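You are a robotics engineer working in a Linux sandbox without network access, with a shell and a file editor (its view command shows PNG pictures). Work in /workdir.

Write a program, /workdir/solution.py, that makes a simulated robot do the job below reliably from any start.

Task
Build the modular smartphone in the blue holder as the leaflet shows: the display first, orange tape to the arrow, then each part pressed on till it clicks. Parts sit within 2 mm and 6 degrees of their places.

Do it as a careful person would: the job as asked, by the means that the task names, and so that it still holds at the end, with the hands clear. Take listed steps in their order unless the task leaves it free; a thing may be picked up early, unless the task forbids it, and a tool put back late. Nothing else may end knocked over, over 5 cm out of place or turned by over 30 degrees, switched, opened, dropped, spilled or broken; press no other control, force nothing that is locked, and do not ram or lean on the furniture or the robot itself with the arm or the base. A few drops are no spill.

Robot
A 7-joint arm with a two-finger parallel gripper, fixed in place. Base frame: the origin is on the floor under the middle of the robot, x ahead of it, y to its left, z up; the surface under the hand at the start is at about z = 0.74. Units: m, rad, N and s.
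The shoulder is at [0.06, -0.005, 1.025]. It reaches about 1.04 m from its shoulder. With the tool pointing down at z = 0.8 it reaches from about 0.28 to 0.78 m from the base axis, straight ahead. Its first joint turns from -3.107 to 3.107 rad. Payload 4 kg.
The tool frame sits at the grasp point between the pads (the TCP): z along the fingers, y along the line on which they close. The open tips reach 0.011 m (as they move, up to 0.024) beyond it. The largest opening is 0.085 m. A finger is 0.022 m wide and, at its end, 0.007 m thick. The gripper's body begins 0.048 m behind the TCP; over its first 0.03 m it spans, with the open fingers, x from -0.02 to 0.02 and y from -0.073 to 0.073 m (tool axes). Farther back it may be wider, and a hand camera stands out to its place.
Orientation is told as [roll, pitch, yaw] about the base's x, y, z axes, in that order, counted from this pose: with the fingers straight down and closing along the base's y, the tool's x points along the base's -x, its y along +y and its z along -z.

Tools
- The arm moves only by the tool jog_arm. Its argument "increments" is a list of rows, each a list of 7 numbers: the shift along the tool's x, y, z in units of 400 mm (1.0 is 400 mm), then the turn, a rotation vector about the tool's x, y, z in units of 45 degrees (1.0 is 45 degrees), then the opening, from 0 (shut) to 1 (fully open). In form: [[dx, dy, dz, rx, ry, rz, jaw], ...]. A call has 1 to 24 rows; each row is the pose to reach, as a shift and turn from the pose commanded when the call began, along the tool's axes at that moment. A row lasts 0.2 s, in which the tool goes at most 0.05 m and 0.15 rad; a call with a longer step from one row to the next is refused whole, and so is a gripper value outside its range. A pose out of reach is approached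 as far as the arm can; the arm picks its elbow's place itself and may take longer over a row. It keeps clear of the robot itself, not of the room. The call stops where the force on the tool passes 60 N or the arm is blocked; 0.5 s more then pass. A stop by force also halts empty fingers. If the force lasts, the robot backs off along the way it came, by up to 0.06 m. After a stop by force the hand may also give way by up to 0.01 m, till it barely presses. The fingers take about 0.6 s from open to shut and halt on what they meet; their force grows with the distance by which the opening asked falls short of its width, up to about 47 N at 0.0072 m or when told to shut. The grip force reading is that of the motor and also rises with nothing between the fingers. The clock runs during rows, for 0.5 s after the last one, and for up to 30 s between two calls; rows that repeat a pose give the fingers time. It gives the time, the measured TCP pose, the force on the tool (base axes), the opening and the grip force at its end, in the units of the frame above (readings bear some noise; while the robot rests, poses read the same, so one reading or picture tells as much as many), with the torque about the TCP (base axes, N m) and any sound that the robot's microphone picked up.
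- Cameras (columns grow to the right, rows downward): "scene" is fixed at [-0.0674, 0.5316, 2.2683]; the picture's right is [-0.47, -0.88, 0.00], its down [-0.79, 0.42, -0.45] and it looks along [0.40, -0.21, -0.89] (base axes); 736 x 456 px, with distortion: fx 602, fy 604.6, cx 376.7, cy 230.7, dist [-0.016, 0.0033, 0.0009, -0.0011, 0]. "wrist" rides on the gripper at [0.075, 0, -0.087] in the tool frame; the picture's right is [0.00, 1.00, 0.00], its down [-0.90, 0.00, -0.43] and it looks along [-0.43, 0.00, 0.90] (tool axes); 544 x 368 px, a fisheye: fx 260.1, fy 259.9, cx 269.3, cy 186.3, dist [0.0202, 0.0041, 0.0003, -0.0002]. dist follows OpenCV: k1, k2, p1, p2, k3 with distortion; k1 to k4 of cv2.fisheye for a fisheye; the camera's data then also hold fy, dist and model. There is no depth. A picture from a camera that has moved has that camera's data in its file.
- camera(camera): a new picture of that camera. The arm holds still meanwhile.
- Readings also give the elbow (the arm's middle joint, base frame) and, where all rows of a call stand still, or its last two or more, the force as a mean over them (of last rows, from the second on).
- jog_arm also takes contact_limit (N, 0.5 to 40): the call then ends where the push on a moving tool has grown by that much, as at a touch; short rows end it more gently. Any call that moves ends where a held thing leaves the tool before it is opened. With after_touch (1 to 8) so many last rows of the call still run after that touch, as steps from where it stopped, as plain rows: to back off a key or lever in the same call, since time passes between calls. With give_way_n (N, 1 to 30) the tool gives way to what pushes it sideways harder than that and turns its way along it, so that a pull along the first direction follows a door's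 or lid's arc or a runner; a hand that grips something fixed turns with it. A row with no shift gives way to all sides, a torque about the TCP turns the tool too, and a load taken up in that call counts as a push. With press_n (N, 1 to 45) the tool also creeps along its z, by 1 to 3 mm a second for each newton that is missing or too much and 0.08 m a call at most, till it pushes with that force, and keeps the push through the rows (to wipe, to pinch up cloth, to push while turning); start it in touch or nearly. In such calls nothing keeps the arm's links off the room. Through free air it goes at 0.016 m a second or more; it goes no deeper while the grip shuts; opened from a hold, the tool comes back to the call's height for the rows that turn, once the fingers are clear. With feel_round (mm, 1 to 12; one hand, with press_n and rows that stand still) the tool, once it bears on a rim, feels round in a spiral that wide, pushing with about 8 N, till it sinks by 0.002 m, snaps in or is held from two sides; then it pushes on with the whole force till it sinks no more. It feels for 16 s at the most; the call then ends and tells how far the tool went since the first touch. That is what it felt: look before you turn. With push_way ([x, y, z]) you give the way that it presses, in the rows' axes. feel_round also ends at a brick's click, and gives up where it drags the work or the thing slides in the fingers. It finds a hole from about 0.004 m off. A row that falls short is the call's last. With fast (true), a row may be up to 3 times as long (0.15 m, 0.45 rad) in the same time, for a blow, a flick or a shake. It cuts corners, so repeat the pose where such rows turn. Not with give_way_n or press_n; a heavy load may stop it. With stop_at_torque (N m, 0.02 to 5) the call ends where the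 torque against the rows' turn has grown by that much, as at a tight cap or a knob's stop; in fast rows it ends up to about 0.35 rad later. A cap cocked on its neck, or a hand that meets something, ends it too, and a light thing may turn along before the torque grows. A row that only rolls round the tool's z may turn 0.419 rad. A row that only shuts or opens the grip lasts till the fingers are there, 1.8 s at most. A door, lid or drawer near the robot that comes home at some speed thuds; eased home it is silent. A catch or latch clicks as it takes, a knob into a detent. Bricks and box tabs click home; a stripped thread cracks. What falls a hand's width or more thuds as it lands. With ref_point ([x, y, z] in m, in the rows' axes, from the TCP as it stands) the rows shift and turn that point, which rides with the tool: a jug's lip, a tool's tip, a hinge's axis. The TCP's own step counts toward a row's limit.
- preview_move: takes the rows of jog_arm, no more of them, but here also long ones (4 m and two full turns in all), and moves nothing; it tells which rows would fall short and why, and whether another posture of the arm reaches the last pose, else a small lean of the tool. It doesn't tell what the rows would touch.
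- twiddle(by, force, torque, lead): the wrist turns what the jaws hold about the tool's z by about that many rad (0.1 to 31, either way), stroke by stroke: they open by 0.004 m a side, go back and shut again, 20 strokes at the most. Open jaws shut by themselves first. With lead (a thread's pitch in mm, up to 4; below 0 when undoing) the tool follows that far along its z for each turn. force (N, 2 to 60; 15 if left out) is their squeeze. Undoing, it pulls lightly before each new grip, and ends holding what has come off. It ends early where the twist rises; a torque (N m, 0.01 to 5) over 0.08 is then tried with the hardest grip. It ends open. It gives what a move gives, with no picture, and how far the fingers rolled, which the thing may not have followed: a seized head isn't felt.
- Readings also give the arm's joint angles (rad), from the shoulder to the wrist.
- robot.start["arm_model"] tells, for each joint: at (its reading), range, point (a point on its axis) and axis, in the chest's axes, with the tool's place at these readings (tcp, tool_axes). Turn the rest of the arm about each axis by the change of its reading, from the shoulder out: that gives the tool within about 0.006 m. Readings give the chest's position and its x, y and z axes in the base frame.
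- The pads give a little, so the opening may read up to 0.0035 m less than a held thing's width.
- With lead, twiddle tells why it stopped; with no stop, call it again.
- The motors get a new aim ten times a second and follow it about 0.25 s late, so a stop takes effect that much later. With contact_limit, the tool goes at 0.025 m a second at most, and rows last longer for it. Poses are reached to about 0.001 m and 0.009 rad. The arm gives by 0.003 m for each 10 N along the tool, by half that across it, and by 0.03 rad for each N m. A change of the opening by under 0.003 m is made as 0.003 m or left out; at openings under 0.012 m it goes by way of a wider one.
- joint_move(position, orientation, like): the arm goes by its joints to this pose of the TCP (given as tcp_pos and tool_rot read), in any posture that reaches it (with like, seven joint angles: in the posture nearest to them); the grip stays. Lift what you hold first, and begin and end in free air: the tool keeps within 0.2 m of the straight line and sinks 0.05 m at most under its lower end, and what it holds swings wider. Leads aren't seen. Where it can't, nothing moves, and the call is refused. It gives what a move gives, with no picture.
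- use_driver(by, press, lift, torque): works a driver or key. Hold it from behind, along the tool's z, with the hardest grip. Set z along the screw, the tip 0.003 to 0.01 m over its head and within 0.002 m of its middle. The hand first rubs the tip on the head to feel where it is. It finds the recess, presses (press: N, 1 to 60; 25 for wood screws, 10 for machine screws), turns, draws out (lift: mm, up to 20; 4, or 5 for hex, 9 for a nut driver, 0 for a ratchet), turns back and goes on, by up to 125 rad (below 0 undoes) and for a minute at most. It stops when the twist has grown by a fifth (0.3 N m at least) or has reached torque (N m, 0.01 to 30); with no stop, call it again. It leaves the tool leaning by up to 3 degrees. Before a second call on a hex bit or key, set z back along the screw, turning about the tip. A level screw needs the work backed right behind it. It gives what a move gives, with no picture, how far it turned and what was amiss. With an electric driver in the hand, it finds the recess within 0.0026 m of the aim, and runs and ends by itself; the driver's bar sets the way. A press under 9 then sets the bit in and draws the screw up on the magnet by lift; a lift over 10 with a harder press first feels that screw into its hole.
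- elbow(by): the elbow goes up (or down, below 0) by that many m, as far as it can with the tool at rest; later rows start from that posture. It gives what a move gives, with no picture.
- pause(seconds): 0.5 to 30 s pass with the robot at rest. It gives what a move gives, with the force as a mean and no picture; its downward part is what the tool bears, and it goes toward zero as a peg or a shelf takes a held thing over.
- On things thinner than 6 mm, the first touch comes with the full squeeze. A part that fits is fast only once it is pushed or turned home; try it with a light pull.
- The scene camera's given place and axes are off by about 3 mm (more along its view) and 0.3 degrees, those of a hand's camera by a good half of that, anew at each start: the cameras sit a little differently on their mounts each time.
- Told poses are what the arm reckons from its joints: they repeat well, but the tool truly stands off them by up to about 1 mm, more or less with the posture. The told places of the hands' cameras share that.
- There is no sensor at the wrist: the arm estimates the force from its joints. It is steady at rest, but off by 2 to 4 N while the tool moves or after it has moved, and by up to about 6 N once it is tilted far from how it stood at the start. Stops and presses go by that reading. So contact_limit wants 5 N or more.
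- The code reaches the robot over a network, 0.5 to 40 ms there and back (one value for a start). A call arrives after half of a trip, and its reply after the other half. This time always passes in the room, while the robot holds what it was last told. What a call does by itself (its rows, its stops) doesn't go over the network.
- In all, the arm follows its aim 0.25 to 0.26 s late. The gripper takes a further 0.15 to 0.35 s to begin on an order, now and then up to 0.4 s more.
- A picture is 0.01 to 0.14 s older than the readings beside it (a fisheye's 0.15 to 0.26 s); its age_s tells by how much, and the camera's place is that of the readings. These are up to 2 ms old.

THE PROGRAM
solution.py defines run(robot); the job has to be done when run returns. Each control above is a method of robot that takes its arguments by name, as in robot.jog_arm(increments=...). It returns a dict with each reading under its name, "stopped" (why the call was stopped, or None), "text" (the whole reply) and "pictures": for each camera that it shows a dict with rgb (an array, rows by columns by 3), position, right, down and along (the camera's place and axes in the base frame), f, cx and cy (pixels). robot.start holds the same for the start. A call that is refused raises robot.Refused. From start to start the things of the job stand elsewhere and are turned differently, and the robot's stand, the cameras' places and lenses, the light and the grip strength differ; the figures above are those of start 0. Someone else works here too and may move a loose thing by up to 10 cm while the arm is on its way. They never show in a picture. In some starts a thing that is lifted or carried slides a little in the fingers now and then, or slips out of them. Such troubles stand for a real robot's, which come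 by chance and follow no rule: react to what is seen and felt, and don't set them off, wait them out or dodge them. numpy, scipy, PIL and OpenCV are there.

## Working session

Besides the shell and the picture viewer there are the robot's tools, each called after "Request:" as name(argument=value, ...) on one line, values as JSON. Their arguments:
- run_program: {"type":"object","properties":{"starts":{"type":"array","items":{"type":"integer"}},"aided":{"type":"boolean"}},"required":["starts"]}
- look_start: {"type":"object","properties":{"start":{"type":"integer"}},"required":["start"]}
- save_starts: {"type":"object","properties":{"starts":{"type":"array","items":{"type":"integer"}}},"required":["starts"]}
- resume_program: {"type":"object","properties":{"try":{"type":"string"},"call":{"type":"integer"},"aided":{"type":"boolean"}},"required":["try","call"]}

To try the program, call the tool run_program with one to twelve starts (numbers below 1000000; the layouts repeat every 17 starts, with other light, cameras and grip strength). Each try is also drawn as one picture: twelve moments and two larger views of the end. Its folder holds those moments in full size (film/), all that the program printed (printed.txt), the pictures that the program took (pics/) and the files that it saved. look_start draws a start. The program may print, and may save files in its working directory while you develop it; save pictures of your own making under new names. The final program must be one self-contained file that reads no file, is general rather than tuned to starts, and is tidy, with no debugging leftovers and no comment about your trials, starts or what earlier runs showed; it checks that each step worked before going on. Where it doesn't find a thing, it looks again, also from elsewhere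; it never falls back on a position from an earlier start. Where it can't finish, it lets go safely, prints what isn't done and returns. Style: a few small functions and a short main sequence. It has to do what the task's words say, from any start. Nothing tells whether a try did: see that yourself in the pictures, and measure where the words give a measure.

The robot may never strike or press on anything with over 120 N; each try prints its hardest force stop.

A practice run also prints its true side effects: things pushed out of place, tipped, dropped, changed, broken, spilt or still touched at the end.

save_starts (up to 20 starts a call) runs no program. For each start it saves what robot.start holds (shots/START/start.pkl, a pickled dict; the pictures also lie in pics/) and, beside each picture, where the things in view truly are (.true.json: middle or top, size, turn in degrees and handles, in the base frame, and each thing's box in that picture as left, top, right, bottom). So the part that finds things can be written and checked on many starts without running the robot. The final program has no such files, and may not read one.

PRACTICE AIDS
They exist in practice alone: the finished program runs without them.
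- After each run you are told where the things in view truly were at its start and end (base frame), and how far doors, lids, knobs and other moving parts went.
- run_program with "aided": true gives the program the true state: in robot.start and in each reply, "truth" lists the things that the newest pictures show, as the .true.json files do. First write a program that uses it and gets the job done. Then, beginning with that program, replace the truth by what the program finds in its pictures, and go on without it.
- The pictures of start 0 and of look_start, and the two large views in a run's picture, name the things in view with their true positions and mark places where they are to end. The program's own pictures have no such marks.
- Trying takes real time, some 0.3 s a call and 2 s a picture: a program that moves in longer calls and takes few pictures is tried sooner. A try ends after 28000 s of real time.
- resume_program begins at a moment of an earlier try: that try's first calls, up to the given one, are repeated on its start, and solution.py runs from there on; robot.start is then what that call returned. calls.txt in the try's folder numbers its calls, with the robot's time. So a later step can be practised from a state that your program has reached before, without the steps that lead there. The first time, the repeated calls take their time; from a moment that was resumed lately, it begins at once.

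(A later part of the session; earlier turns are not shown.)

Request:
run_program(starts=[17,18,19,20,21,22,23,24,25], aided=true)

```text
start 17: the program ran to its end; ended at 19 s after 14 calls; force stops 0; side effects: none; picture: runs/016_start17/film.png
truly, at the start (base frame, m): display module middle [0.536, 0.43, 0.753], turned -88.0 degrees; core frame middle [0.631, 0.434, 0.754], turned -88.0 degrees; speaker module middle [0.6, 0.082, 0.755], turned -90.0 degrees; charging port module middle [0.6, 0.03, 0.755], turned -90.0 degrees; vibration motor middle [0.601, -0.022, 0.755], turned -90.0 degrees; module bracket middle [0.776, -0.072, 0.754], turned -90.0 degrees; logic board middle [0.541, 0.316, 0.753], turned -88.0 degrees; processor shield middle [0.601, -0.074, 0.754], turned -90.0 degrees; sim holder middle [0.655, 0.031, 0.754], turned -90.0 degrees; wide camera middle [0.656, -0.021, 0.754], turned -90.0 degrees; zoom camera middle [0.656, -0.074, 0.754], turned -90.0 degrees; earpiece module middle [0.71, 0.083, 0.754], turned -90.0 degrees; slim battery middle [0.636, 0.32, 0.755], turned -88.0 degrees; charging coil middle [0.731, 0.324, 0.754], turned -88.0 degrees; teal back shell middle [0.726, 0.437, 0.755], turned -88.0 degrees; camera bezel middle [0.776, 0.005, 0.754], turned -90.0 degrees
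truly, at the end (base frame, m): display module middle [0.536, 0.43, 0.753], turned -88.0 degrees; core frame middle [0.631, 0.434, 0.754], turned -88.0 degrees; speaker module middle [0.6, 0.082, 0.755], turned -90.0 degrees; charging port module middle [0.6, 0.03, 0.755], turned -90.0 degrees; vibration motor middle [0.601, -0.022, 0.755], turned -90.0 degrees; module bracket middle [0.776, -0.072, 0.754], turned -90.0 degrees; logic board middle [0.541, 0.316, 0.753], turned -88.0 degrees; processor shield middle [0.601, -0.074, 0.754], turned -90.0 degrees; radio shield middle [0.655, 0.082, 0.754], turned -90.0 degrees; sim holder middle [0.655, 0.031, 0.754], turned -90.0 degrees; wide camera middle [0.656, -0.021, 0.754], turned -90.0 degrees; zoom camera middle [0.656, -0.074, 0.754], turned -90.0 degrees; earpiece module middle [0.71, 0.083, 0.754], turned -90.0 degrees; slim battery middle [0.636, 0.32, 0.755], turned -88.0 degrees; charging coil middle [0.731, 0.324, 0.754], turned -88.0 degrees; teal back shell middle [0.726, 0.437, 0.755], turned -88.0 degrees
[0.457, 0.424, 0.049, 1.754, 0.117, 0.735, -0.494]

start 18: the program ran to its end; ended at 19 s after 14 calls; force stops 0; side effects: none; picture: runs/016_start18/film.png
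truly, at the start (base frame, m): display module middle [0.468, 0.382, 0.753], turned -89.0 degrees; core frame middle [0.563, 0.383, 0.754], turned -89.0 degrees; speaker module middle [0.458, 0.005, 0.755], turned -82.0 degrees; charging port module middle [0.465, -0.046, 0.755], turned -82.0 degrees; vibration motor middle [0.472, -0.098, 0.755], turned -82.0 degrees; module bracket middle [0.653, -0.125, 0.754], turned -82.0 degrees; logic board middle [0.47, 0.268, 0.753], turned -89.0 degrees; processor shield middle [0.48, -0.149, 0.754], turned -82.0 degrees; radio shield middle [0.512, 0.013, 0.754], turned -82.0 degrees; sim holder middle [0.52, -0.038, 0.754], turned -82.0 degrees; wide camera middle [0.527, -0.09, 0.754], turned -82.0 degrees; zoom camera middle [0.534, -0.141, 0.754], turned -82.0 degrees; earpiece module middle [0.567, 0.021, 0.754], turned -82.0 degrees; slim battery middle [0.565, 0.269, 0.755], turned -89.0 degrees; charging coil middle [0.66, 0.27, 0.754], turned -89.0 degrees; teal back shell middle [0.658, 0.384, 0.755], turned -89.0 degrees
truly, at the end (base frame, m): display module middle [0.468, 0.382, 0.753], turned -89.0 degrees; core frame middle [0.563, 0.383, 0.754], turned -89.0 degrees; speaker module middle [0.458, 0.005, 0.755], turned -82.0 degrees; charging port module middle [0.465, -0.046, 0.755], turned -82.0 degrees; vibration motor middle [0.472, -0.098, 0.755], turned -82.0 degrees; module bracket middle [0.653, -0.125, 0.754], turned -82.0 degrees; logic board middle [0.47, 0.268, 0.753], turned -89.0 degrees; processor shield middle [0.48, -0.149, 0.754], turned -82.0 degrees; radio shield middle [0.512, 0.013, 0.754], turned -82.0 degrees; sim holder middle [0.52, -0.038, 0.754], turned -82.0 degrees;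 wide camera middle [0.527, -0.09, 0.754], turned -82.0 degrees; zoom camera middle [0.534, -0.141, 0.754], turned -82.0 degrees; earpiece module middle [0.567, 0.021, 0.754], turned -82.0 degrees; slim battery middle [0.565, 0.269, 0.755], turned -89.0 degrees; charging coil middle [0.66, 0.27, 0.754], turned -89.0 degrees; teal back shell middle [0.658, 0.384, 0.755], turned -89.0 degrees
[0.49, 0.257, 0.141, 2.016, 0.075, 0.635, -0.41]

start 19: the program ran to its end; ended at 19 s after 14 calls; force stops 0; side effects: none; picture: runs/016_start19/film.png
truly, at the start (base frame, m): display module middle [0.556, 0.301, 0.753], turned -90.0 degrees; core frame middle [0.651, 0.301, 0.754], turned -90.0 degrees; speaker module middle [0.527, -0.106, 0.755], turned -90.0 degrees; charging port module middle [0.526, -0.158, 0.755], turned -90.0 degrees; vibration motor middle [0.526, -0.21, 0.755], turned -90.0 degrees; module bracket middle [0.701, -0.262, 0.754], turned -90.0 degrees; logic board middle [0.556, 0.187, 0.753], turned -90.0 degrees; processor shield middle [0.526, -0.262, 0.754], turned -90.0 degrees; radio shield middle [0.582, -0.106, 0.754], turned -90.0 degrees; sim holder middle [0.581, -0.158, 0.754], turned -90.0 degrees; wide camera middle [0.581, -0.21, 0.754], turned -90.0 degrees; zoom camera middle [0.581, -0.262, 0.754], turned -90.0 degrees; earpiece module middle [0.637, -0.106, 0.754], turned -90.0 degrees; slim battery middle [0.651, 0.187, 0.755], turned -90.0 degrees; charging coil middle [0.746, 0.186, 0.754], turned -90.0 degrees; teal back shell middle [0.746, 0.3, 0.755], turned -90.0 degrees
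truly, at the end (base frame, m): display module middle [0.556, 0.301, 0.753], turned -90.0 degrees; core frame middle [0.651, 0.301, 0.754], turned -90.0 degrees; speaker module middle [0.527, -0.106, 0.755], turned -90.0 degrees; charging port module middle [0.526, -0.158, 0.755], turned -90.0 degrees; vibration motor middle [0.526, -0.21, 0.755], turned -90.0 degrees; module bracket middle [0.701, -0.262, 0.754], turned -90.0 degrees; logic board middle [0.556, 0.187, 0.753], turned -90.0 degrees; processor shield middle [0.526, -0.262, 0.754], turned -90.0 degrees; radio shield middle [0.582, -0.106, 0.754], turned -90.0 degrees; sim holder middle [0.581, -0.158, 0.754], turned -90.0 degrees; wide camera middle [0.581, -0.21, 0.754], turned -90.0 degrees; zoom camera middle [0.581, -0.262, 0.754], turned -90.0 degrees; earpiece module middle [0.637, -0.106, 0.754], turned -90.0 degrees; slim battery middle [0.651, 0.187, 0.755], turned -90.0 degrees; charging coil middle [0.746, 0.186, 0.754], turned -90.0 degrees; teal back shell middle [0.746, 0.3, 0.755], turned -90.0 degrees
[0.168, 0.384, 0.072, 1.813, -0.005, 0.7, -0.098]

start 20: the program ran to its end; ended at 19 s after 14 calls; force stops 0; side effects: none; picture: runs/016_start20/film.png
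truly, at the start (base frame, m): display module middle [0.475, 0.335, 0.753], turned -87.0 degrees; core frame middle [0.569, 0.34, 0.754], turned -87.0 degrees; speaker module middle [0.48, -0.057, 0.755], turned -89.0 degrees; charging port module middle [0.48, -0.109, 0.755], turned -89.0 degrees; vibration motor middle [0.481, -0.161, 0.755], turned -89.0 degrees; module bracket middle [0.657, -0.21, 0.754], turned -89.0 degrees; logic board middle [0.481, 0.221, 0.753], turned -87.0 degrees; processor shield middle [0.482, -0.213, 0.754], turned -89.0 degrees; radio shield middle [0.535, -0.056, 0.754], turned -89.0 degrees; sim holder middle [0.535, -0.108, 0.754], turned -89.0 degrees; wide camera middle [0.536, -0.16, 0.754], turned -89.0 degrees; zoom camera middle [0.537, -0.212, 0.754], turned -89.0 degrees; earpiece module middle [0.59, -0.055, 0.754], turned -89.0 degrees; slim battery middle [0.576, 0.226, 0.755], turned -87.0 degrees; charging coil middle [0.671, 0.232, 0.754], turned -87.0 degrees; teal back shell middle [0.664, 0.346, 0.755], turned -87.0 degrees
truly, at the end (base frame, m): display module middle [0.475, 0.335, 0.753], turned -87.0 degrees; core frame middle [0.569, 0.34, 0.754], turned -87.0 degrees; speaker module middle [0.48, -0.057, 0.755], turned -89.0 degrees; charging port module middle [0.48, -0.109, 0.755], turned -89.0 degrees; vibration motor middle [0.481, -0.161, 0.755], turned -89.0 degrees; module bracket middle [0.657, -0.21, 0.754], turned -89.0 degrees; logic board middle [0.481, 0.221, 0.753], turned -87.0 degrees; processor shield middle [0.482, -0.213, 0.754], turned -89.0 degrees; radio shield middle [0.535, -0.056, 0.754], turned -89.0 degrees; sim holder middle [0.535, -0.108, 0.754], turned -89.0 degrees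; wide camera middle [0.536, -0.16, 0.754], turned -89.0 degrees; zoom camera middle [0.537, -0.212, 0.754], turned -89.0 degrees; earpiece module middle [0.59, -0.055, 0.754], turned -89.0 degrees; slim battery middle [0.576, 0.226, 0.755], turned -87.0 degrees; charging coil middle [0.671, 0.232, 0.754], turned -87.0 degrees; teal back shell middle [0.664, 0.346, 0.755], turned -87.0 degrees
[0.365, 0.253, 0.155, 2.016, 0.021, 0.639, -0.236]

start 21: the program ran to its end; ended at 17 s after 14 calls; force stops 0; side effects: none; picture: runs/016_start21/film.png
truly, at the start (base frame, m): display module middle [0.508, 0.395, 0.753], turned -92.0 degrees; core frame middle [0.603, 0.392, 0.754], turned -92.0 degrees; speaker module middle [0.542, -0.007, 0.755], turned -88.0 degrees; charging port module middle [0.543, -0.059, 0.755], turned -88.0 degrees; vibration motor middle [0.544, -0.111, 0.755], turned -88.0 degrees; module bracket middle [0.721, -0.158, 0.754], turned -88.0 degrees; logic board middle [0.505, 0.281, 0.753], turned -92.0 degrees; processor shield middle [0.546, -0.163, 0.754], turned -88.0 degrees; sim holder middle [0.598, -0.057, 0.754], turned -88.0 degrees; zoom camera middle [0.601, -0.161, 0.754], turned -88.0 degrees; earpiece module middle [0.652, -0.004, 0.754], turned -88.0 degrees; slim battery middle [0.6, 0.278, 0.755], turned -92.0 degrees; charging coil middle [0.695, 0.275, 0.754], turned -92.0 degrees; teal back shell middle [0.698, 0.389, 0.755], turned -92.0 degrees; camera bezel middle [0.719, -0.08, 0.754], turned -88.0 degrees; lens ring middle [0.476, -0.191, 0.742], turned -1.0 degrees
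truly, at the end (base frame, m): display module middle [0.508, 0.395, 0.753], turned -92.0 degrees; core frame middle [0.603, 0.392, 0.754], turned -92.0 degrees; speaker module middle [0.542, -0.007, 0.755], turned -88.0 degrees; charging port module middle [0.543, -0.059, 0.755], turned -88.0 degrees; vibration motor middle [0.544, -0.111, 0.755], turned -88.0 degrees; module bracket middle [0.721, -0.158, 0.754], turned -88.0 degrees; logic board middle [0.505, 0.281, 0.753], turned -92.0 degrees; processor shield middle [0.546, -0.163, 0.754], turned -88.0 degrees; radio shield middle [0.597, -0.005, 0.754], turned -88.0 degrees; sim holder middle [0.598, -0.057, 0.754], turned -88.0 degrees; wide camera middle [0.599, -0.109, 0.754], turned -88.0 degrees; zoom camera middle [0.601, -0.161, 0.754], turned -88.0 degrees; earpiece module middle [0.652, -0.004, 0.754], turned -88.0 degrees; slim battery middle [0.6, 0.278, 0.755], turned -92.0 degrees; charging coil middle [0.695, 0.275, 0.754], turned -92.0 degrees; teal back shell middle [0.698, 0.389, 0.755], turned -92.0 degrees
[0.421, 0.332, 0.061, 1.895, 0.098, 0.684, -0.433]

start 22: the program ran to its end; ended at 18 s after 14 calls; force stops 0; side effects: none; picture: runs/016_start22/film.png
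truly, at the start (base frame, m): display module middle [0.512, 0.296, 0.753], turned -92.0 degrees; core frame middle [0.607, 0.293, 0.754], turned -92.0 degrees; speaker module middle [0.47, -0.115, 0.755], turned -82.0 degrees; charging port module middle [0.478, -0.166, 0.755], turned -82.0 degrees; vibration motor middle [0.485, -0.218, 0.755], turned -82.0 degrees; module bracket middle [0.666, -0.245, 0.754], turned -82.0 degrees; logic board middle [0.509, 0.182, 0.753], turned -92.0 degrees; processor shield middle [0.492, -0.269, 0.754], turned -82.0 degrees; radio shield middle [0.525, -0.107, 0.754], turned -82.0 degrees; sim holder middle [0.532, -0.159, 0.754], turned -82.0 degrees; wide camera middle [0.54, -0.21, 0.754], turned -82.0 degrees; zoom camera middle [0.547, -0.262, 0.754], turned -82.0 degrees; earpiece module middle [0.579, -0.099, 0.754], turned -82.0 degrees; slim battery middle [0.604, 0.18, 0.755], turned -92.0 degrees; charging coil middle [0.699, 0.177, 0.754], turned -92.0 degrees; teal back shell middle [0.702, 0.291, 0.755], turned -92.0 degrees
truly, at the end (base frame, m): display module middle [0.512, 0.296, 0.753], turned -92.0 degrees; core frame middle [0.607, 0.293, 0.754], turned -92.0 degrees; speaker module middle [0.47, -0.115, 0.755], turned -82.0 degrees; charging port module middle [0.478, -0.166, 0.755], turned -82.0 degrees; vibration motor middle [0.485, -0.218, 0.755], turned -82.0 degrees; module bracket middle [0.666, -0.245, 0.754], turned -82.0 degrees; logic board middle [0.509, 0.182, 0.753], turned -92.0 degrees; processor shield middle [0.492, -0.269, 0.754], turned -82.0 degrees; radio shield middle [0.525, -0.107, 0.754], turned -82.0 degrees; sim holder middle [0.532, -0.159, 0.754], turned -82.0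 degrees; wide camera middle [0.54, -0.21, 0.754], turned -82.0 degrees; zoom camera middle [0.547, -0.262, 0.754], turned -82.0 degrees; earpiece module middle [0.579, -0.099, 0.754], turned -82.0 degrees; slim battery middle [0.604, 0.18, 0.755], turned -92.0 degrees; charging coil middle [0.699, 0.177, 0.754], turned -92.0 degrees; teal back shell middle [0.702, 0.291, 0.755], turned -92.0 degrees
[0.209, 0.293, 0.117, 1.963, -0.026, 0.637, -0.08]

start 23: the program ran to its end; ended at 19 s after 14 calls; force stops 0; side effects: none; picture: runs/016_start23/film.png
truly, at the start (base frame, m): display module middle [0.534, 0.496, 0.753], turned -91.0 degrees; core frame middle [0.629, 0.494, 0.754], turned -91.0 degrees; speaker module middle [0.542, 0.113, 0.755], turned -89.0 degrees; charging port module middle [0.543, 0.061, 0.755], turned -89.0 degrees; vibration motor middle [0.543, 0.009, 0.755], turned -89.0 degrees; module bracket middle [0.719, -0.041, 0.754], turned -89.0 degrees; logic board middle [0.532, 0.382, 0.753], turned -91.0 degrees; processor shield middle [0.544, -0.043, 0.754], turned -89.0 degrees; radio shield middle [0.597, 0.113, 0.754], turned -89.0 degrees; sim holder middle [0.598, 0.061, 0.754], turned -89.0 degrees; wide camera middle [0.598, 0.009, 0.754], turned -89.0 degrees; zoom camera middle [0.599, -0.043, 0.754], turned -89.0 degrees; earpiece module middle [0.652, 0.114, 0.754], turned -89.0 degrees; slim battery middle [0.627, 0.38, 0.755], turned -91.0 degrees; charging coil middle [0.722, 0.378, 0.754], turned -91.0 degrees; teal back shell middle [0.724, 0.492, 0.755], turned -91.0 degrees
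truly, at the end (base frame, m): display module middle [0.534, 0.496, 0.753], turned -91.0 degrees; core frame middle [0.629, 0.494, 0.754], turned -91.0 degrees; speaker module middle [0.542, 0.113, 0.755], turned -89.0 degrees; charging port module middle [0.543, 0.061, 0.755], turned -89.0 degrees; vibration motor middle [0.543, 0.009, 0.755], turned -89.0 degrees; module bracket middle [0.719, -0.041, 0.754], turned -89.0 degrees; logic board middle [0.532, 0.382, 0.753], turned -91.0 degrees; processor shield middle [0.544, -0.043, 0.754], turned -89.0 degrees; radio shield middle [0.597, 0.113, 0.754], turned -89.0 degrees; sim holder middle [0.598, 0.061, 0.754], turned -89.0 degrees; wide camera middle [0.598, 0.009, 0.754], turned -89.0 degrees; zoom camera middle [0.599, -0.043, 0.754], turned -89.0 degrees; earpiece module middle [0.652, 0.114, 0.754], turned -89.0 degrees; slim battery middle [0.627, 0.38, 0.755], turned -91.0 degrees; charging coil middle [0.722, 0.378, 0.754], turned -91.0 degrees; teal back shell middle [0.724, 0.492, 0.755], turned -91.0 degrees
[0.574, 0.476, 0.014, 1.658, 0.178, 0.808, -0.675]

start 24: the program ran to its end; ended at 19 s after 14 calls; force stops 0; side effects: none; picture: runs/016_start24/film.png
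truly, at the start (base frame, m): display module middle [0.478, 0.381, 0.753], turned -88.0 degrees; core frame middle [0.573, 0.385, 0.754], turned -88.0 degrees; speaker module middle [0.487, -0.005, 0.755], turned -90.0 degrees; charging port module middle [0.487, -0.057, 0.755], turned -90.0 degrees; vibration motor middle [0.487, -0.109, 0.755], turned -90.0 degrees; module bracket middle [0.662, -0.161, 0.754], turned -90.0 degrees; logic board middle [0.483, 0.267, 0.753], turned -88.0 degrees; processor shield middle [0.487, -0.161, 0.754], turned -90.0 degrees; radio shield middle [0.542, -0.005, 0.754], turned -90.0 degrees; sim holder middle [0.542, -0.057, 0.754], turned -90.0 degrees; wide camera middle [0.542, -0.109, 0.754], turned -90.0 degrees; zoom camera middle [0.542, -0.161, 0.754], turned -90.0 degrees; earpiece module middle [0.597, -0.005, 0.754], turned -90.0 degrees; slim battery middle [0.578, 0.271, 0.755], turned -88.0 degrees; charging coil middle [0.673, 0.275, 0.754], turned -88.0 degrees; teal back shell middle [0.668, 0.389, 0.755], turned -88.0 degrees
truly, at the end (base frame, m): display module middle [0.478, 0.381, 0.753], turned -88.0 degrees; core frame middle [0.573, 0.385, 0.754], turned -88.0 degrees; speaker module middle [0.487, -0.005, 0.755], turned -90.0 degrees; charging port module middle [0.487, -0.057, 0.755], turned -90.0 degrees; vibration motor middle [0.487, -0.109, 0.755], turned -90.0 degrees; module bracket middle [0.662, -0.161, 0.754], turned -90.0 degrees; logic board middle [0.483, 0.267, 0.753], turned -88.0 degrees; processor shield middle [0.487, -0.161, 0.754], turned -90.0 degrees; radio shield middle [0.542, -0.005, 0.754], turned -90.0 degrees; sim holder middle [0.542, -0.057, 0.754], turned -90.0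 degrees; wide camera middle [0.542, -0.109, 0.754], turned -90.0 degrees; zoom camera middle [0.542, -0.161, 0.754], turned -90.0 degrees; earpiece module middle [0.597, -0.005, 0.754], turned -90.0 degrees; slim battery middle [0.578, 0.271, 0.755], turned -88.0 degrees; charging coil middle [0.673, 0.275, 0.754], turned -88.0 degrees; teal back shell middle [0.668, 0.389, 0.755], turned -88.0 degrees
[0.466, 0.283, 0.131, 1.976, 0.072, 0.654, -0.4]

start 25: the program ran to its end; ended at 19 s after 14 calls; force stops 0; side effects: none; picture: runs/016_start25/film.png
truly, at the start (base frame, m): display module middle [0.485, 0.348, 0.753], turned -92.0 degrees; core frame middle [0.58, 0.345, 0.754], turned -92.0 degrees; speaker module middle [0.453, -0.067, 0.755], turned -80.0 degrees; charging port module middle [0.462, -0.118, 0.755], turned -80.0 degrees; vibration motor middle [0.471, -0.17, 0.755], turned -80.0 degrees; module bracket middle [0.652, -0.19, 0.754], turned -80.0 degrees; logic board middle [0.482, 0.234, 0.753], turned -92.0 degrees; processor shield middle [0.48, -0.221, 0.754], turned -80.0 degrees; radio shield middle [0.507, -0.058, 0.754], turned -80.0 degrees; sim holder middle [0.516, -0.109, 0.754], turned -80.0 degrees; wide camera middle [0.525, -0.16, 0.754], turned -80.0 degrees; zoom camera middle [0.534, -0.211, 0.754], turned -80.0 degrees; earpiece module middle [0.561, -0.048, 0.754], turned -80.0 degrees; slim battery middle [0.577, 0.231, 0.755], turned -92.0 degrees; charging coil middle [0.672, 0.229, 0.754], turned -92.0 degrees; teal back shell middle [0.675, 0.343, 0.755], turned -92.0 degrees
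truly, at the end (base frame, m): display module middle [0.485, 0.348, 0.753], turned -92.0 degrees; core frame middle [0.58, 0.345, 0.754], turned -92.0 degrees; speaker module middle [0.453, -0.067, 0.755], turned -80.0 degrees; charging port module middle [0.462, -0.118, 0.755], turned -80.0 degrees; vibration motor middle [0.471, -0.17, 0.755], turned -80.0 degrees; module bracket middle [0.652, -0.19, 0.754], turned -80.0 degrees; logic board middle [0.482, 0.234, 0.753], turned -92.0 degrees; processor shield middle [0.48, -0.221, 0.754], turned -80.0 degrees; radio shield middle [0.507, -0.058, 0.754], turned -80.0 degrees; sim holder middle [0.516, -0.109, 0.754], turned -80.0 degrees; wide camera middle [0.525, -0.16, 0.754], turned -80.0 degrees; zoom camera middle [0.534, -0.211, 0.754], turned -80.0 degrees; earpiece module middle [0.561, -0.048, 0.754], turned -80.0 degrees; slim battery middle [0.577, 0.231, 0.755], turned -92.0 degrees; charging coil middle [0.672, 0.229, 0.754], turned -92.0 degrees; teal back shell middle [0.675, 0.343, 0.755], turned -92.0 degrees
[0.387, 0.257, 0.133, 2.014, 0.054, 0.632, -0.298]
```

```bash
cd /workdir; python3 -c "
import pickle,cv2,numpy as np
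ims=[pickle.load(open(f'runs/016_start{n}/shots.pkl','rb'))[0][1]['rgb'] for n in range(17,26)]
cv2.imwrite('view/a.png',np.vstack([np.hstack(ims[i:i+3]) for i in (0,3,6)])[...,::-1])
ims=[s[1]['rgb'] for s in pickle.load(open(f'runs/016_start17/shots.pkl','rb'))[1:]]
cv2.imwrite('view/b.png',np.vstack([np.hstack(ims[i:i+3]) for i in (0,3)])[...,::-1])
"
```

```text
(no output)
```

View /workdir/view/a.png

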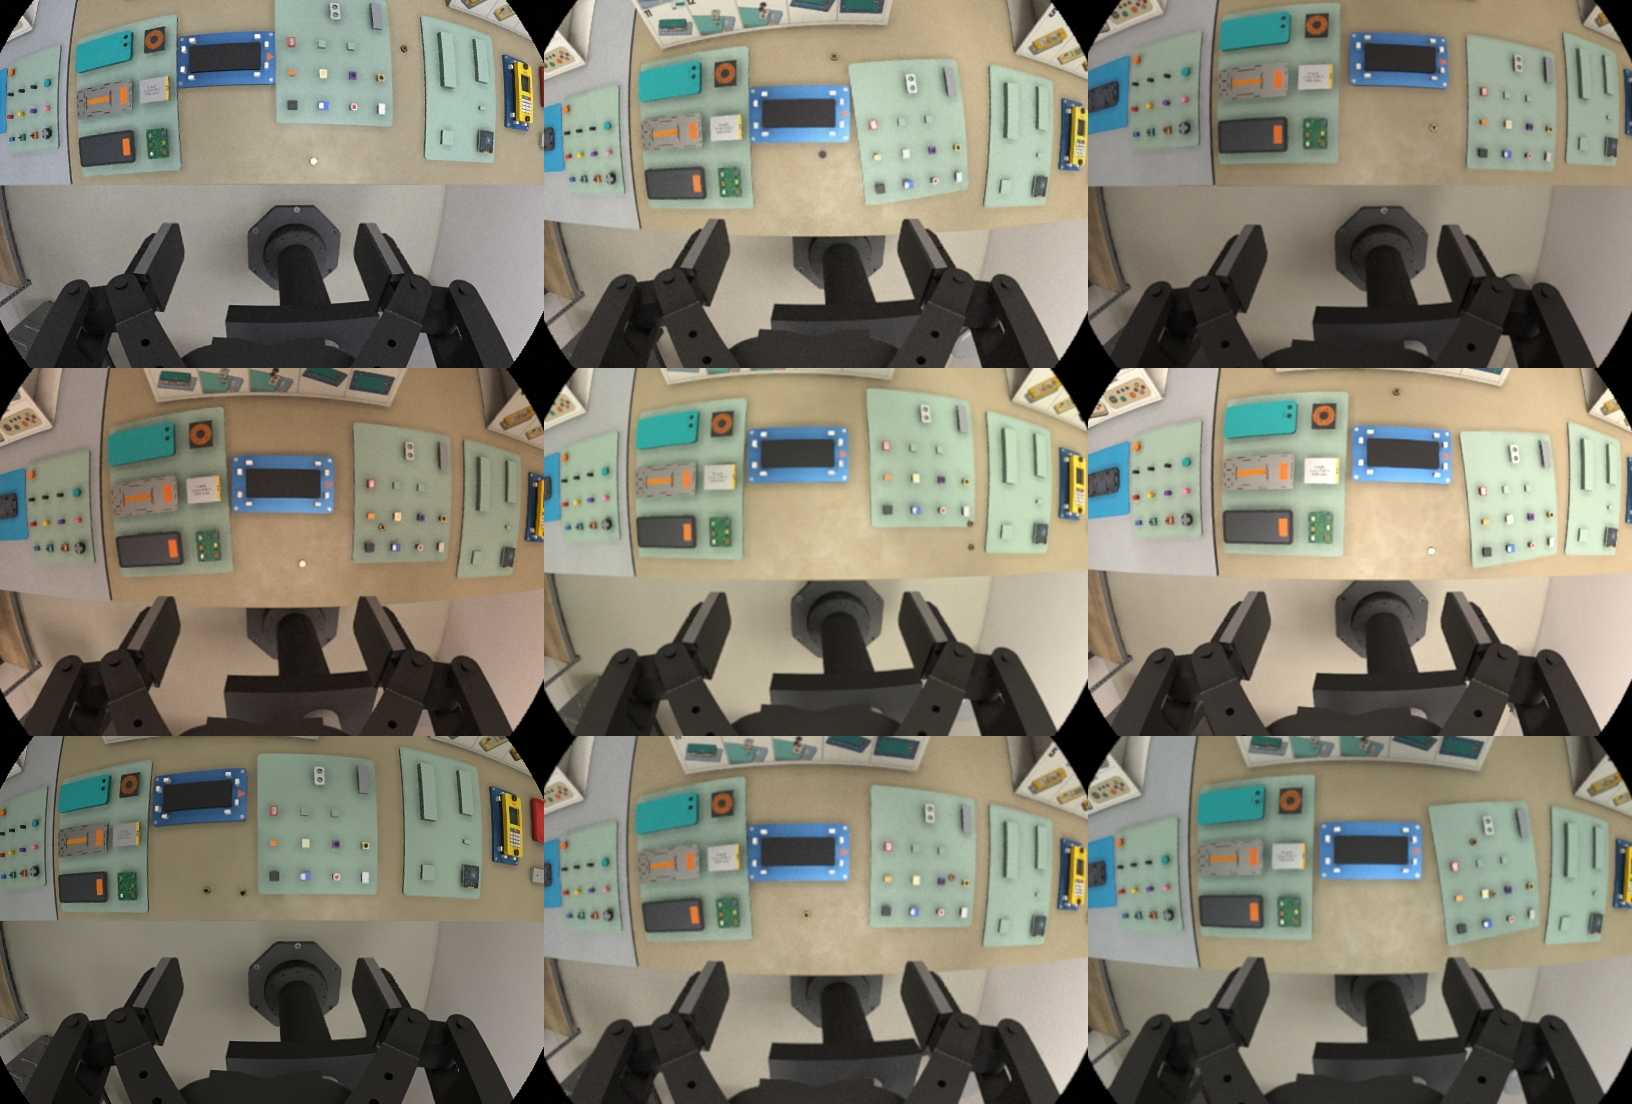

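View /workdir/view/b.png

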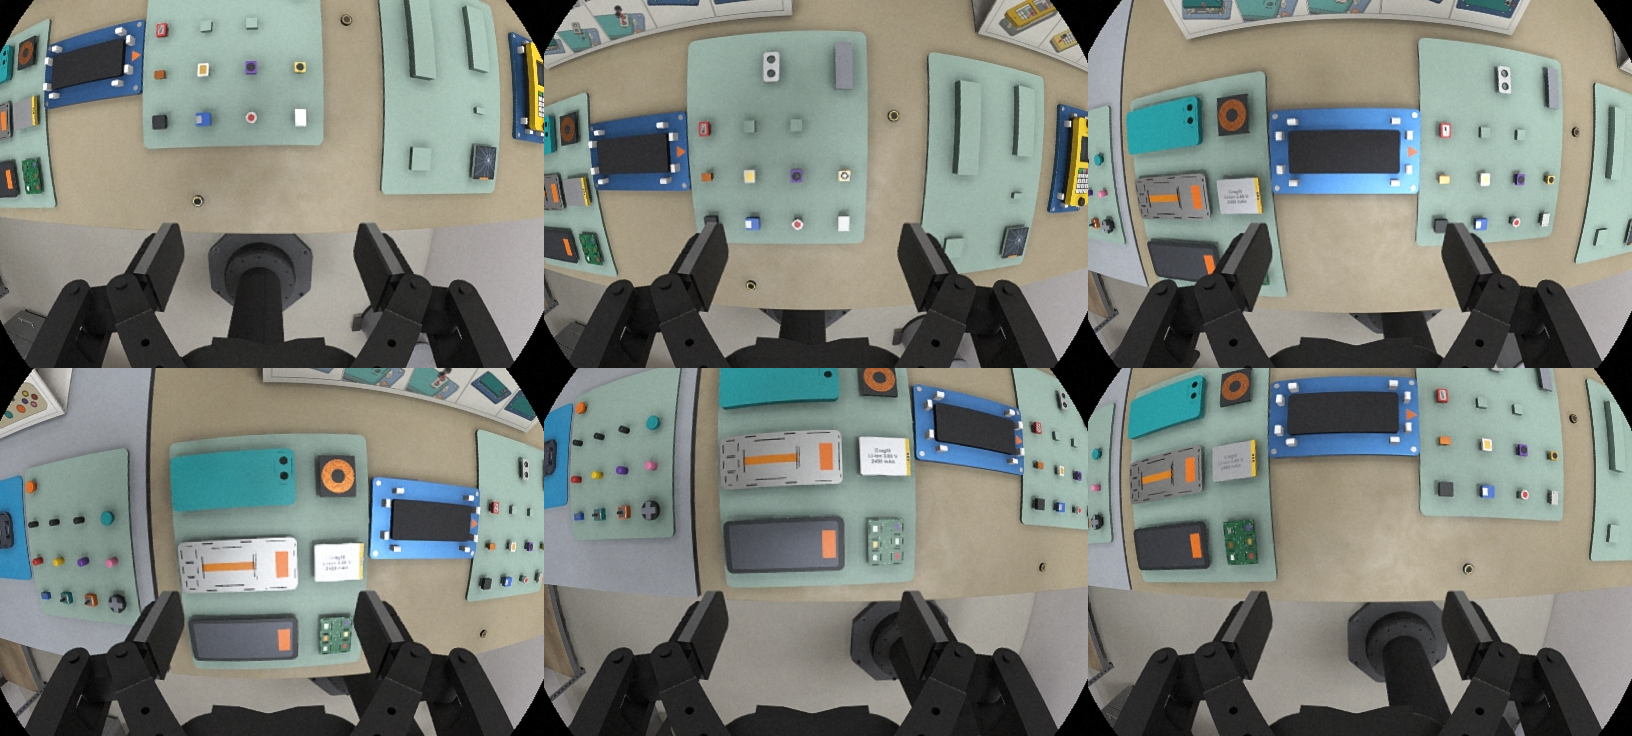

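```bash
cd /workdir && ls -la . src dev runs | head -120 && cat src/hand.py
```

```text
.:
total 48
drwxr-xr-x 10 agent agent 4096 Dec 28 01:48 .
drwxr-xr-x 22 root  root  4096 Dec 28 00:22 ..
drwxr-xr-x  2 agent agent 4096 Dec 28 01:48 data
drwxr-xr-x  2 agent agent 4096 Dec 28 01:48 dev
drwxr-xr-x  2 agent agent 4096 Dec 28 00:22 pics
drwxr-xr-x 25 agent agent 4096 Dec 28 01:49 runs
drwxr-xr-x 19 agent agent 4096 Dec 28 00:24 shots
-rw-r--r--  1 agent agent 5496 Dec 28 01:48 solution.py
drwxr-xr-x  2 agent agent 4096 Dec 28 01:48 src
drwxr-xr-x  3 agent agent 4096 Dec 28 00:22 start0
drwxr-xr-x  2 agent agent 4096 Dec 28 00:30 view

dev:
total 124
drwxr-xr-x  2 agent agent 4096 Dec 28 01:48 .
drwxr-xr-x 10 agent agent 4096 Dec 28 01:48 ..
-rw-r--r--  1 agent agent 2644 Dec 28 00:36 cal2.py
-rw-r--r--  1 agent agent  814 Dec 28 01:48 col1.py
-rw-r--r--  1 agent agent 2281 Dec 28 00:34 edge.py
-rw-r--r--  1 agent agent 5329 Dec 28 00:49 exp3.py
-rw-r--r--  1 agent agent 1390 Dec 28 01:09 exp4.py
-rw-r--r--  1 agent agent 4752 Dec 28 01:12 exp5.py
-rw-r--r--  1 agent agent  944 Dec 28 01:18 exp6.py
-rw-r--r--  1 agent agent 3868 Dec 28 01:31 exp7.py
-rw-r--r--  1 agent agent  252 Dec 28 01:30 exp8.py
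-rw-r--r--  1 agent agent 1066 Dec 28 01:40 exp9.py
-rw-r--r--  1 agent agent 1192 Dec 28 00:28 explore1.py
-rw-r--r--  1 agent agent 2282 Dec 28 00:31 explore2.py
-rw-r--r--  1 agent agent 1250 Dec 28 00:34 fing.py
-rw-r--r--  1 agent agent 2069 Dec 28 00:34 fit_holder.py
-rw-r--r--  1 agent agent 2030 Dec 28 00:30 geo.py
-rw-r--r--  1 agent agent 1841 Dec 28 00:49 lib.py
-rw-r--r--  1 agent agent 4462 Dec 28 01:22 lib2.py
-rw-r--r--  1 agent agent  529 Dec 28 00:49 mk3.py
-rw-r--r--  1 agent agent  561 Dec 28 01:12 mk5.py
-rw-r--r--  1 agent agent  725 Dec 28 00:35 t1.py
-rw-r--r--  1 agent agent  675 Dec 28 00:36 t2.py
-rw-r--r--  1 agent agent  992 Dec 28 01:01 t3.py
-rw-r--r--  1 agent agent  640 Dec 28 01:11 t4.py
-rw-r--r--  1 agent agent  863 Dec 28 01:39 t5.py
-rw-r--r--  1 agent agent  332 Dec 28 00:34 x15.pkl
-rw-r--r--  1 agent agent  268 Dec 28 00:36 x15b.pkl

runs:
total 100
drwxr-xr-x 25 agent agent 4096 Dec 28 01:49 .
drwxr-xr-x 10 agent agent 4096 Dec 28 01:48 ..
drwxr-xr-x  3 agent agent 4096 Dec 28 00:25 002_start1
drwxr-xr-x  4 agent agent 4096 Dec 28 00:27 003_start0
drwxr-xr-x  4 agent agent 4096 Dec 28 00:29 004_start15
drwxr-xr-x  4 agent agent 4096 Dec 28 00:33 005_start15
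drwxr-xr-x  4 agent agent 4096 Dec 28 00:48 006_start15
drwxr-xr-x  4 agent agent 4096 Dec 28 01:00 007_start15
drwxr-xr-x  4 agent agent 4096 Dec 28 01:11 008_start15
drwxr-xr-x  4 agent agent 4096 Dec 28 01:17 009_start15
drwxr-xr-x  4 agent agent 4096 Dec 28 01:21 010_start15
drwxr-xr-x  4 agent agent 4096 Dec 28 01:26 011_start15
drwxr-xr-x  4 agent agent 4096 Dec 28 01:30 012_start15
drwxr-xr-x  4 agent agent 4096 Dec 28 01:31 013_start15
drwxr-xr-x  4 agent agent 4096 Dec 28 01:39 014_start15
drwxr-xr-x  4 agent agent 4096 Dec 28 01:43 015_start15
drwxr-xr-x  4 agent agent 4096 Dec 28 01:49 016_start17
drwxr-xr-x  4 agent agent 4096 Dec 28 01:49 016_start18
drwxr-xr-x  4 agent agent 4096 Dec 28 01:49 016_start19
drwxr-xr-x  4 agent agent 4096 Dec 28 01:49 016_start20
drwxr-xr-x  4 agent agent 4096 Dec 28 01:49 016_start21
drwxr-xr-x  4 agent agent 4096 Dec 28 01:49 016_start22
drwxr-xr-x  4 agent agent 4096 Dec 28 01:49 016_start23
drwxr-xr-x  4 agent agent 4096 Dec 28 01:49 016_start24
drwxr-xr-x  4 agent agent 4096 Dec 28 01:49 016_start25

src:
total 16
drwxr-xr-x  2 agent agent 4096 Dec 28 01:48 .
drwxr-xr-x 10 agent agent 4096 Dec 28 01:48 ..
-rw-r--r--  1 agent agent 4682 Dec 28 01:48 hand.py
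import numpy as np
import cv2
from scipy.optimize import least_squares
from scipy.spatial.transform import Rotation as Rot

# ---------------------------------------------------------------- geometry

OPEN = 0.085
UP = np.array([0.0, 0.0, 1.0])
TOOL_DOWN = np.diag([-1.0, 1.0, -1.0])
SHOULDER = np.array([0.06, -0.005, 1.025])
WRIST_BEHIND_TCP, WRIST_REACH = 0.3095, 0.705
CAMERA_AT = np.array([0.0751, 0.0, -0.0874])
CAMERA_AXES = np.array([[0, 1, 0], [-0.90283, 0, -0.43], [-0.43, 0, 0.90283]]).T


def about(axis, angle):
    return Rot.from_euler(axis, angle).as_matrix()


def tool_axes(angles):
    return Rot.from_euler('xyz', angles).as_matrix() @ TOOL_DOWN


def wrap(angle, period=2 * np.pi):
    return (angle + period / 2) % period - period / 2


def azimuth(p):
    return np.arctan2(p[1] - SHOULDER[1], p[0] - SHOULDER[0])


def tip_reach(opening):
    """How far the fingertips stand out beyond the TCP at this opening."""
    return np.sqrt(0.0575 ** 2 - (opening / 2 - 0.0055) ** 2) - 0.033


def in_reach(p, angles):
    return np.linalg.norm(p - WRIST_BEHIND_TCP * tool_axes(angles)[:, 2] - SHOULDER) < WRIST_REACH


class Picture:
    """A picture of the hand camera with the poses of camera and tool."""

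    def __init__(self, data, mount):
        self.data = data
        self.told = Rot.from_matrix(np.array([data['right'], data['down'], data['along']]).T).as_matrix()
        self.tool = self.told @ CAMERA_AXES.T
        self.tcp = data['position'] - self.tool @ CAMERA_AT
        self.set_mount(mount)

    def set_mount(self, mount):
        self.eye = self.data['position'] + self.told @ mount[:3]
        self.axes = self.told @ Rot.from_rotvec(mount[3:]).as_matrix()

    def project(self, points):
        d, k = self.data, self.data['dist']
        x, y, z = np.moveaxis((points - self.eye) @ self.axes, -1, 0)
        r = np.hypot(x, y) + 1e-12
        t = np.arctan2(r, z)
        t2 = t * t
        s = t * (1 + t2 * (k[0] + t2 * (k[1] + t2 * (k[2] + t2 * k[3])))) / r
        return np.stack([d['cx'] + d['f'] * x * s, d['cy'] + d['fy'] * y * s], -1)


# ---------------------------------------------------------------- the arm

class Hand:
    """Moves the tool by base-frame poses and keeps its latest readings."""

    def __init__(self, robot):
        self.robot = robot
        self.reply = robot.start
        self.opening = OPEN
        self.yaw = np.pi
        self.mount = np.zeros(6)
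        self.offsets = []

    @property
    def position(self):
        return np.array(self.reply['tcp_pos']) + (np.mean(self.offsets, 0) if self.offsets else 0)

    @property
    def angles(self):
        roll, pitch, yaw = self.reply['tool_rot']
        return np.array([roll, pitch, self.yaw + wrap(yaw - self.yaw)])

    @property
    def force(self):
        return np.array(self.reply['wrist_force'])

    def look(self):
        picture = Picture(self.robot.camera(camera='wrist')['pictures']['wrist'], self.mount)
        self.offsets.append(picture.tcp - self.reply['tcp_pos'])
        return picture

    def jog(self, steps, **options):
        """Run (shift, turn) steps, given in base axes from the present pose."""
        axes = tool_axes(self.angles)
        rows = [[*(shift @ axes / 0.4), *(turn @ axes / (np.pi / 4)), self.opening / OPEN] for shift, turn in steps]
        self.reply = self.robot.jog_arm(increments=np.array(rows).tolist(), **options)
        return not self.reply['stopped']

    def set_opening(self, opening):
        self.opening = float(np.clip(opening, 0, OPEN))
        self.jog([(np.zeros(3), np.zeros(3))] * 3)

    def go(self, p, angles=None, step=0.04, **options):
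        """Move in a straight line; False if the move was stopped."""
        goal = self.angles if angles is None else np.array(angles, float)
        if abs(goal[2] - self.yaw) > 0.3:
            goal[2] = azimuth(p) + (goal[2] - azimuth(p)) % (2 * np.pi)
        for _ in range(6):
            shift, start = p - self.position, self.angles
            count = int(max(np.linalg.norm(shift) / step, np.abs(goal - start).sum() / 0.14)) + 1
            shares = np.arange(1, min(count, 24) + 1) / count
            turns = [Rot.from_matrix(tool_axes(start + (goal - start) * s) @ tool_axes(start).T) for s in shares]
            moved = self.jog([(shift * s, turn.as_rotvec()) for s, turn in zip(shares, turns)], **options)
            self.yaw = start[2] + (goal[2] - start[2]) * shares[-1] / 2
            self.yaw = self.angles[2]
            if not moved:
                return False
            if np.linalg.norm(p - self.position) < 0.004 and np.abs(goal - self.angles).max() < 0.03:
                break
        return True
```

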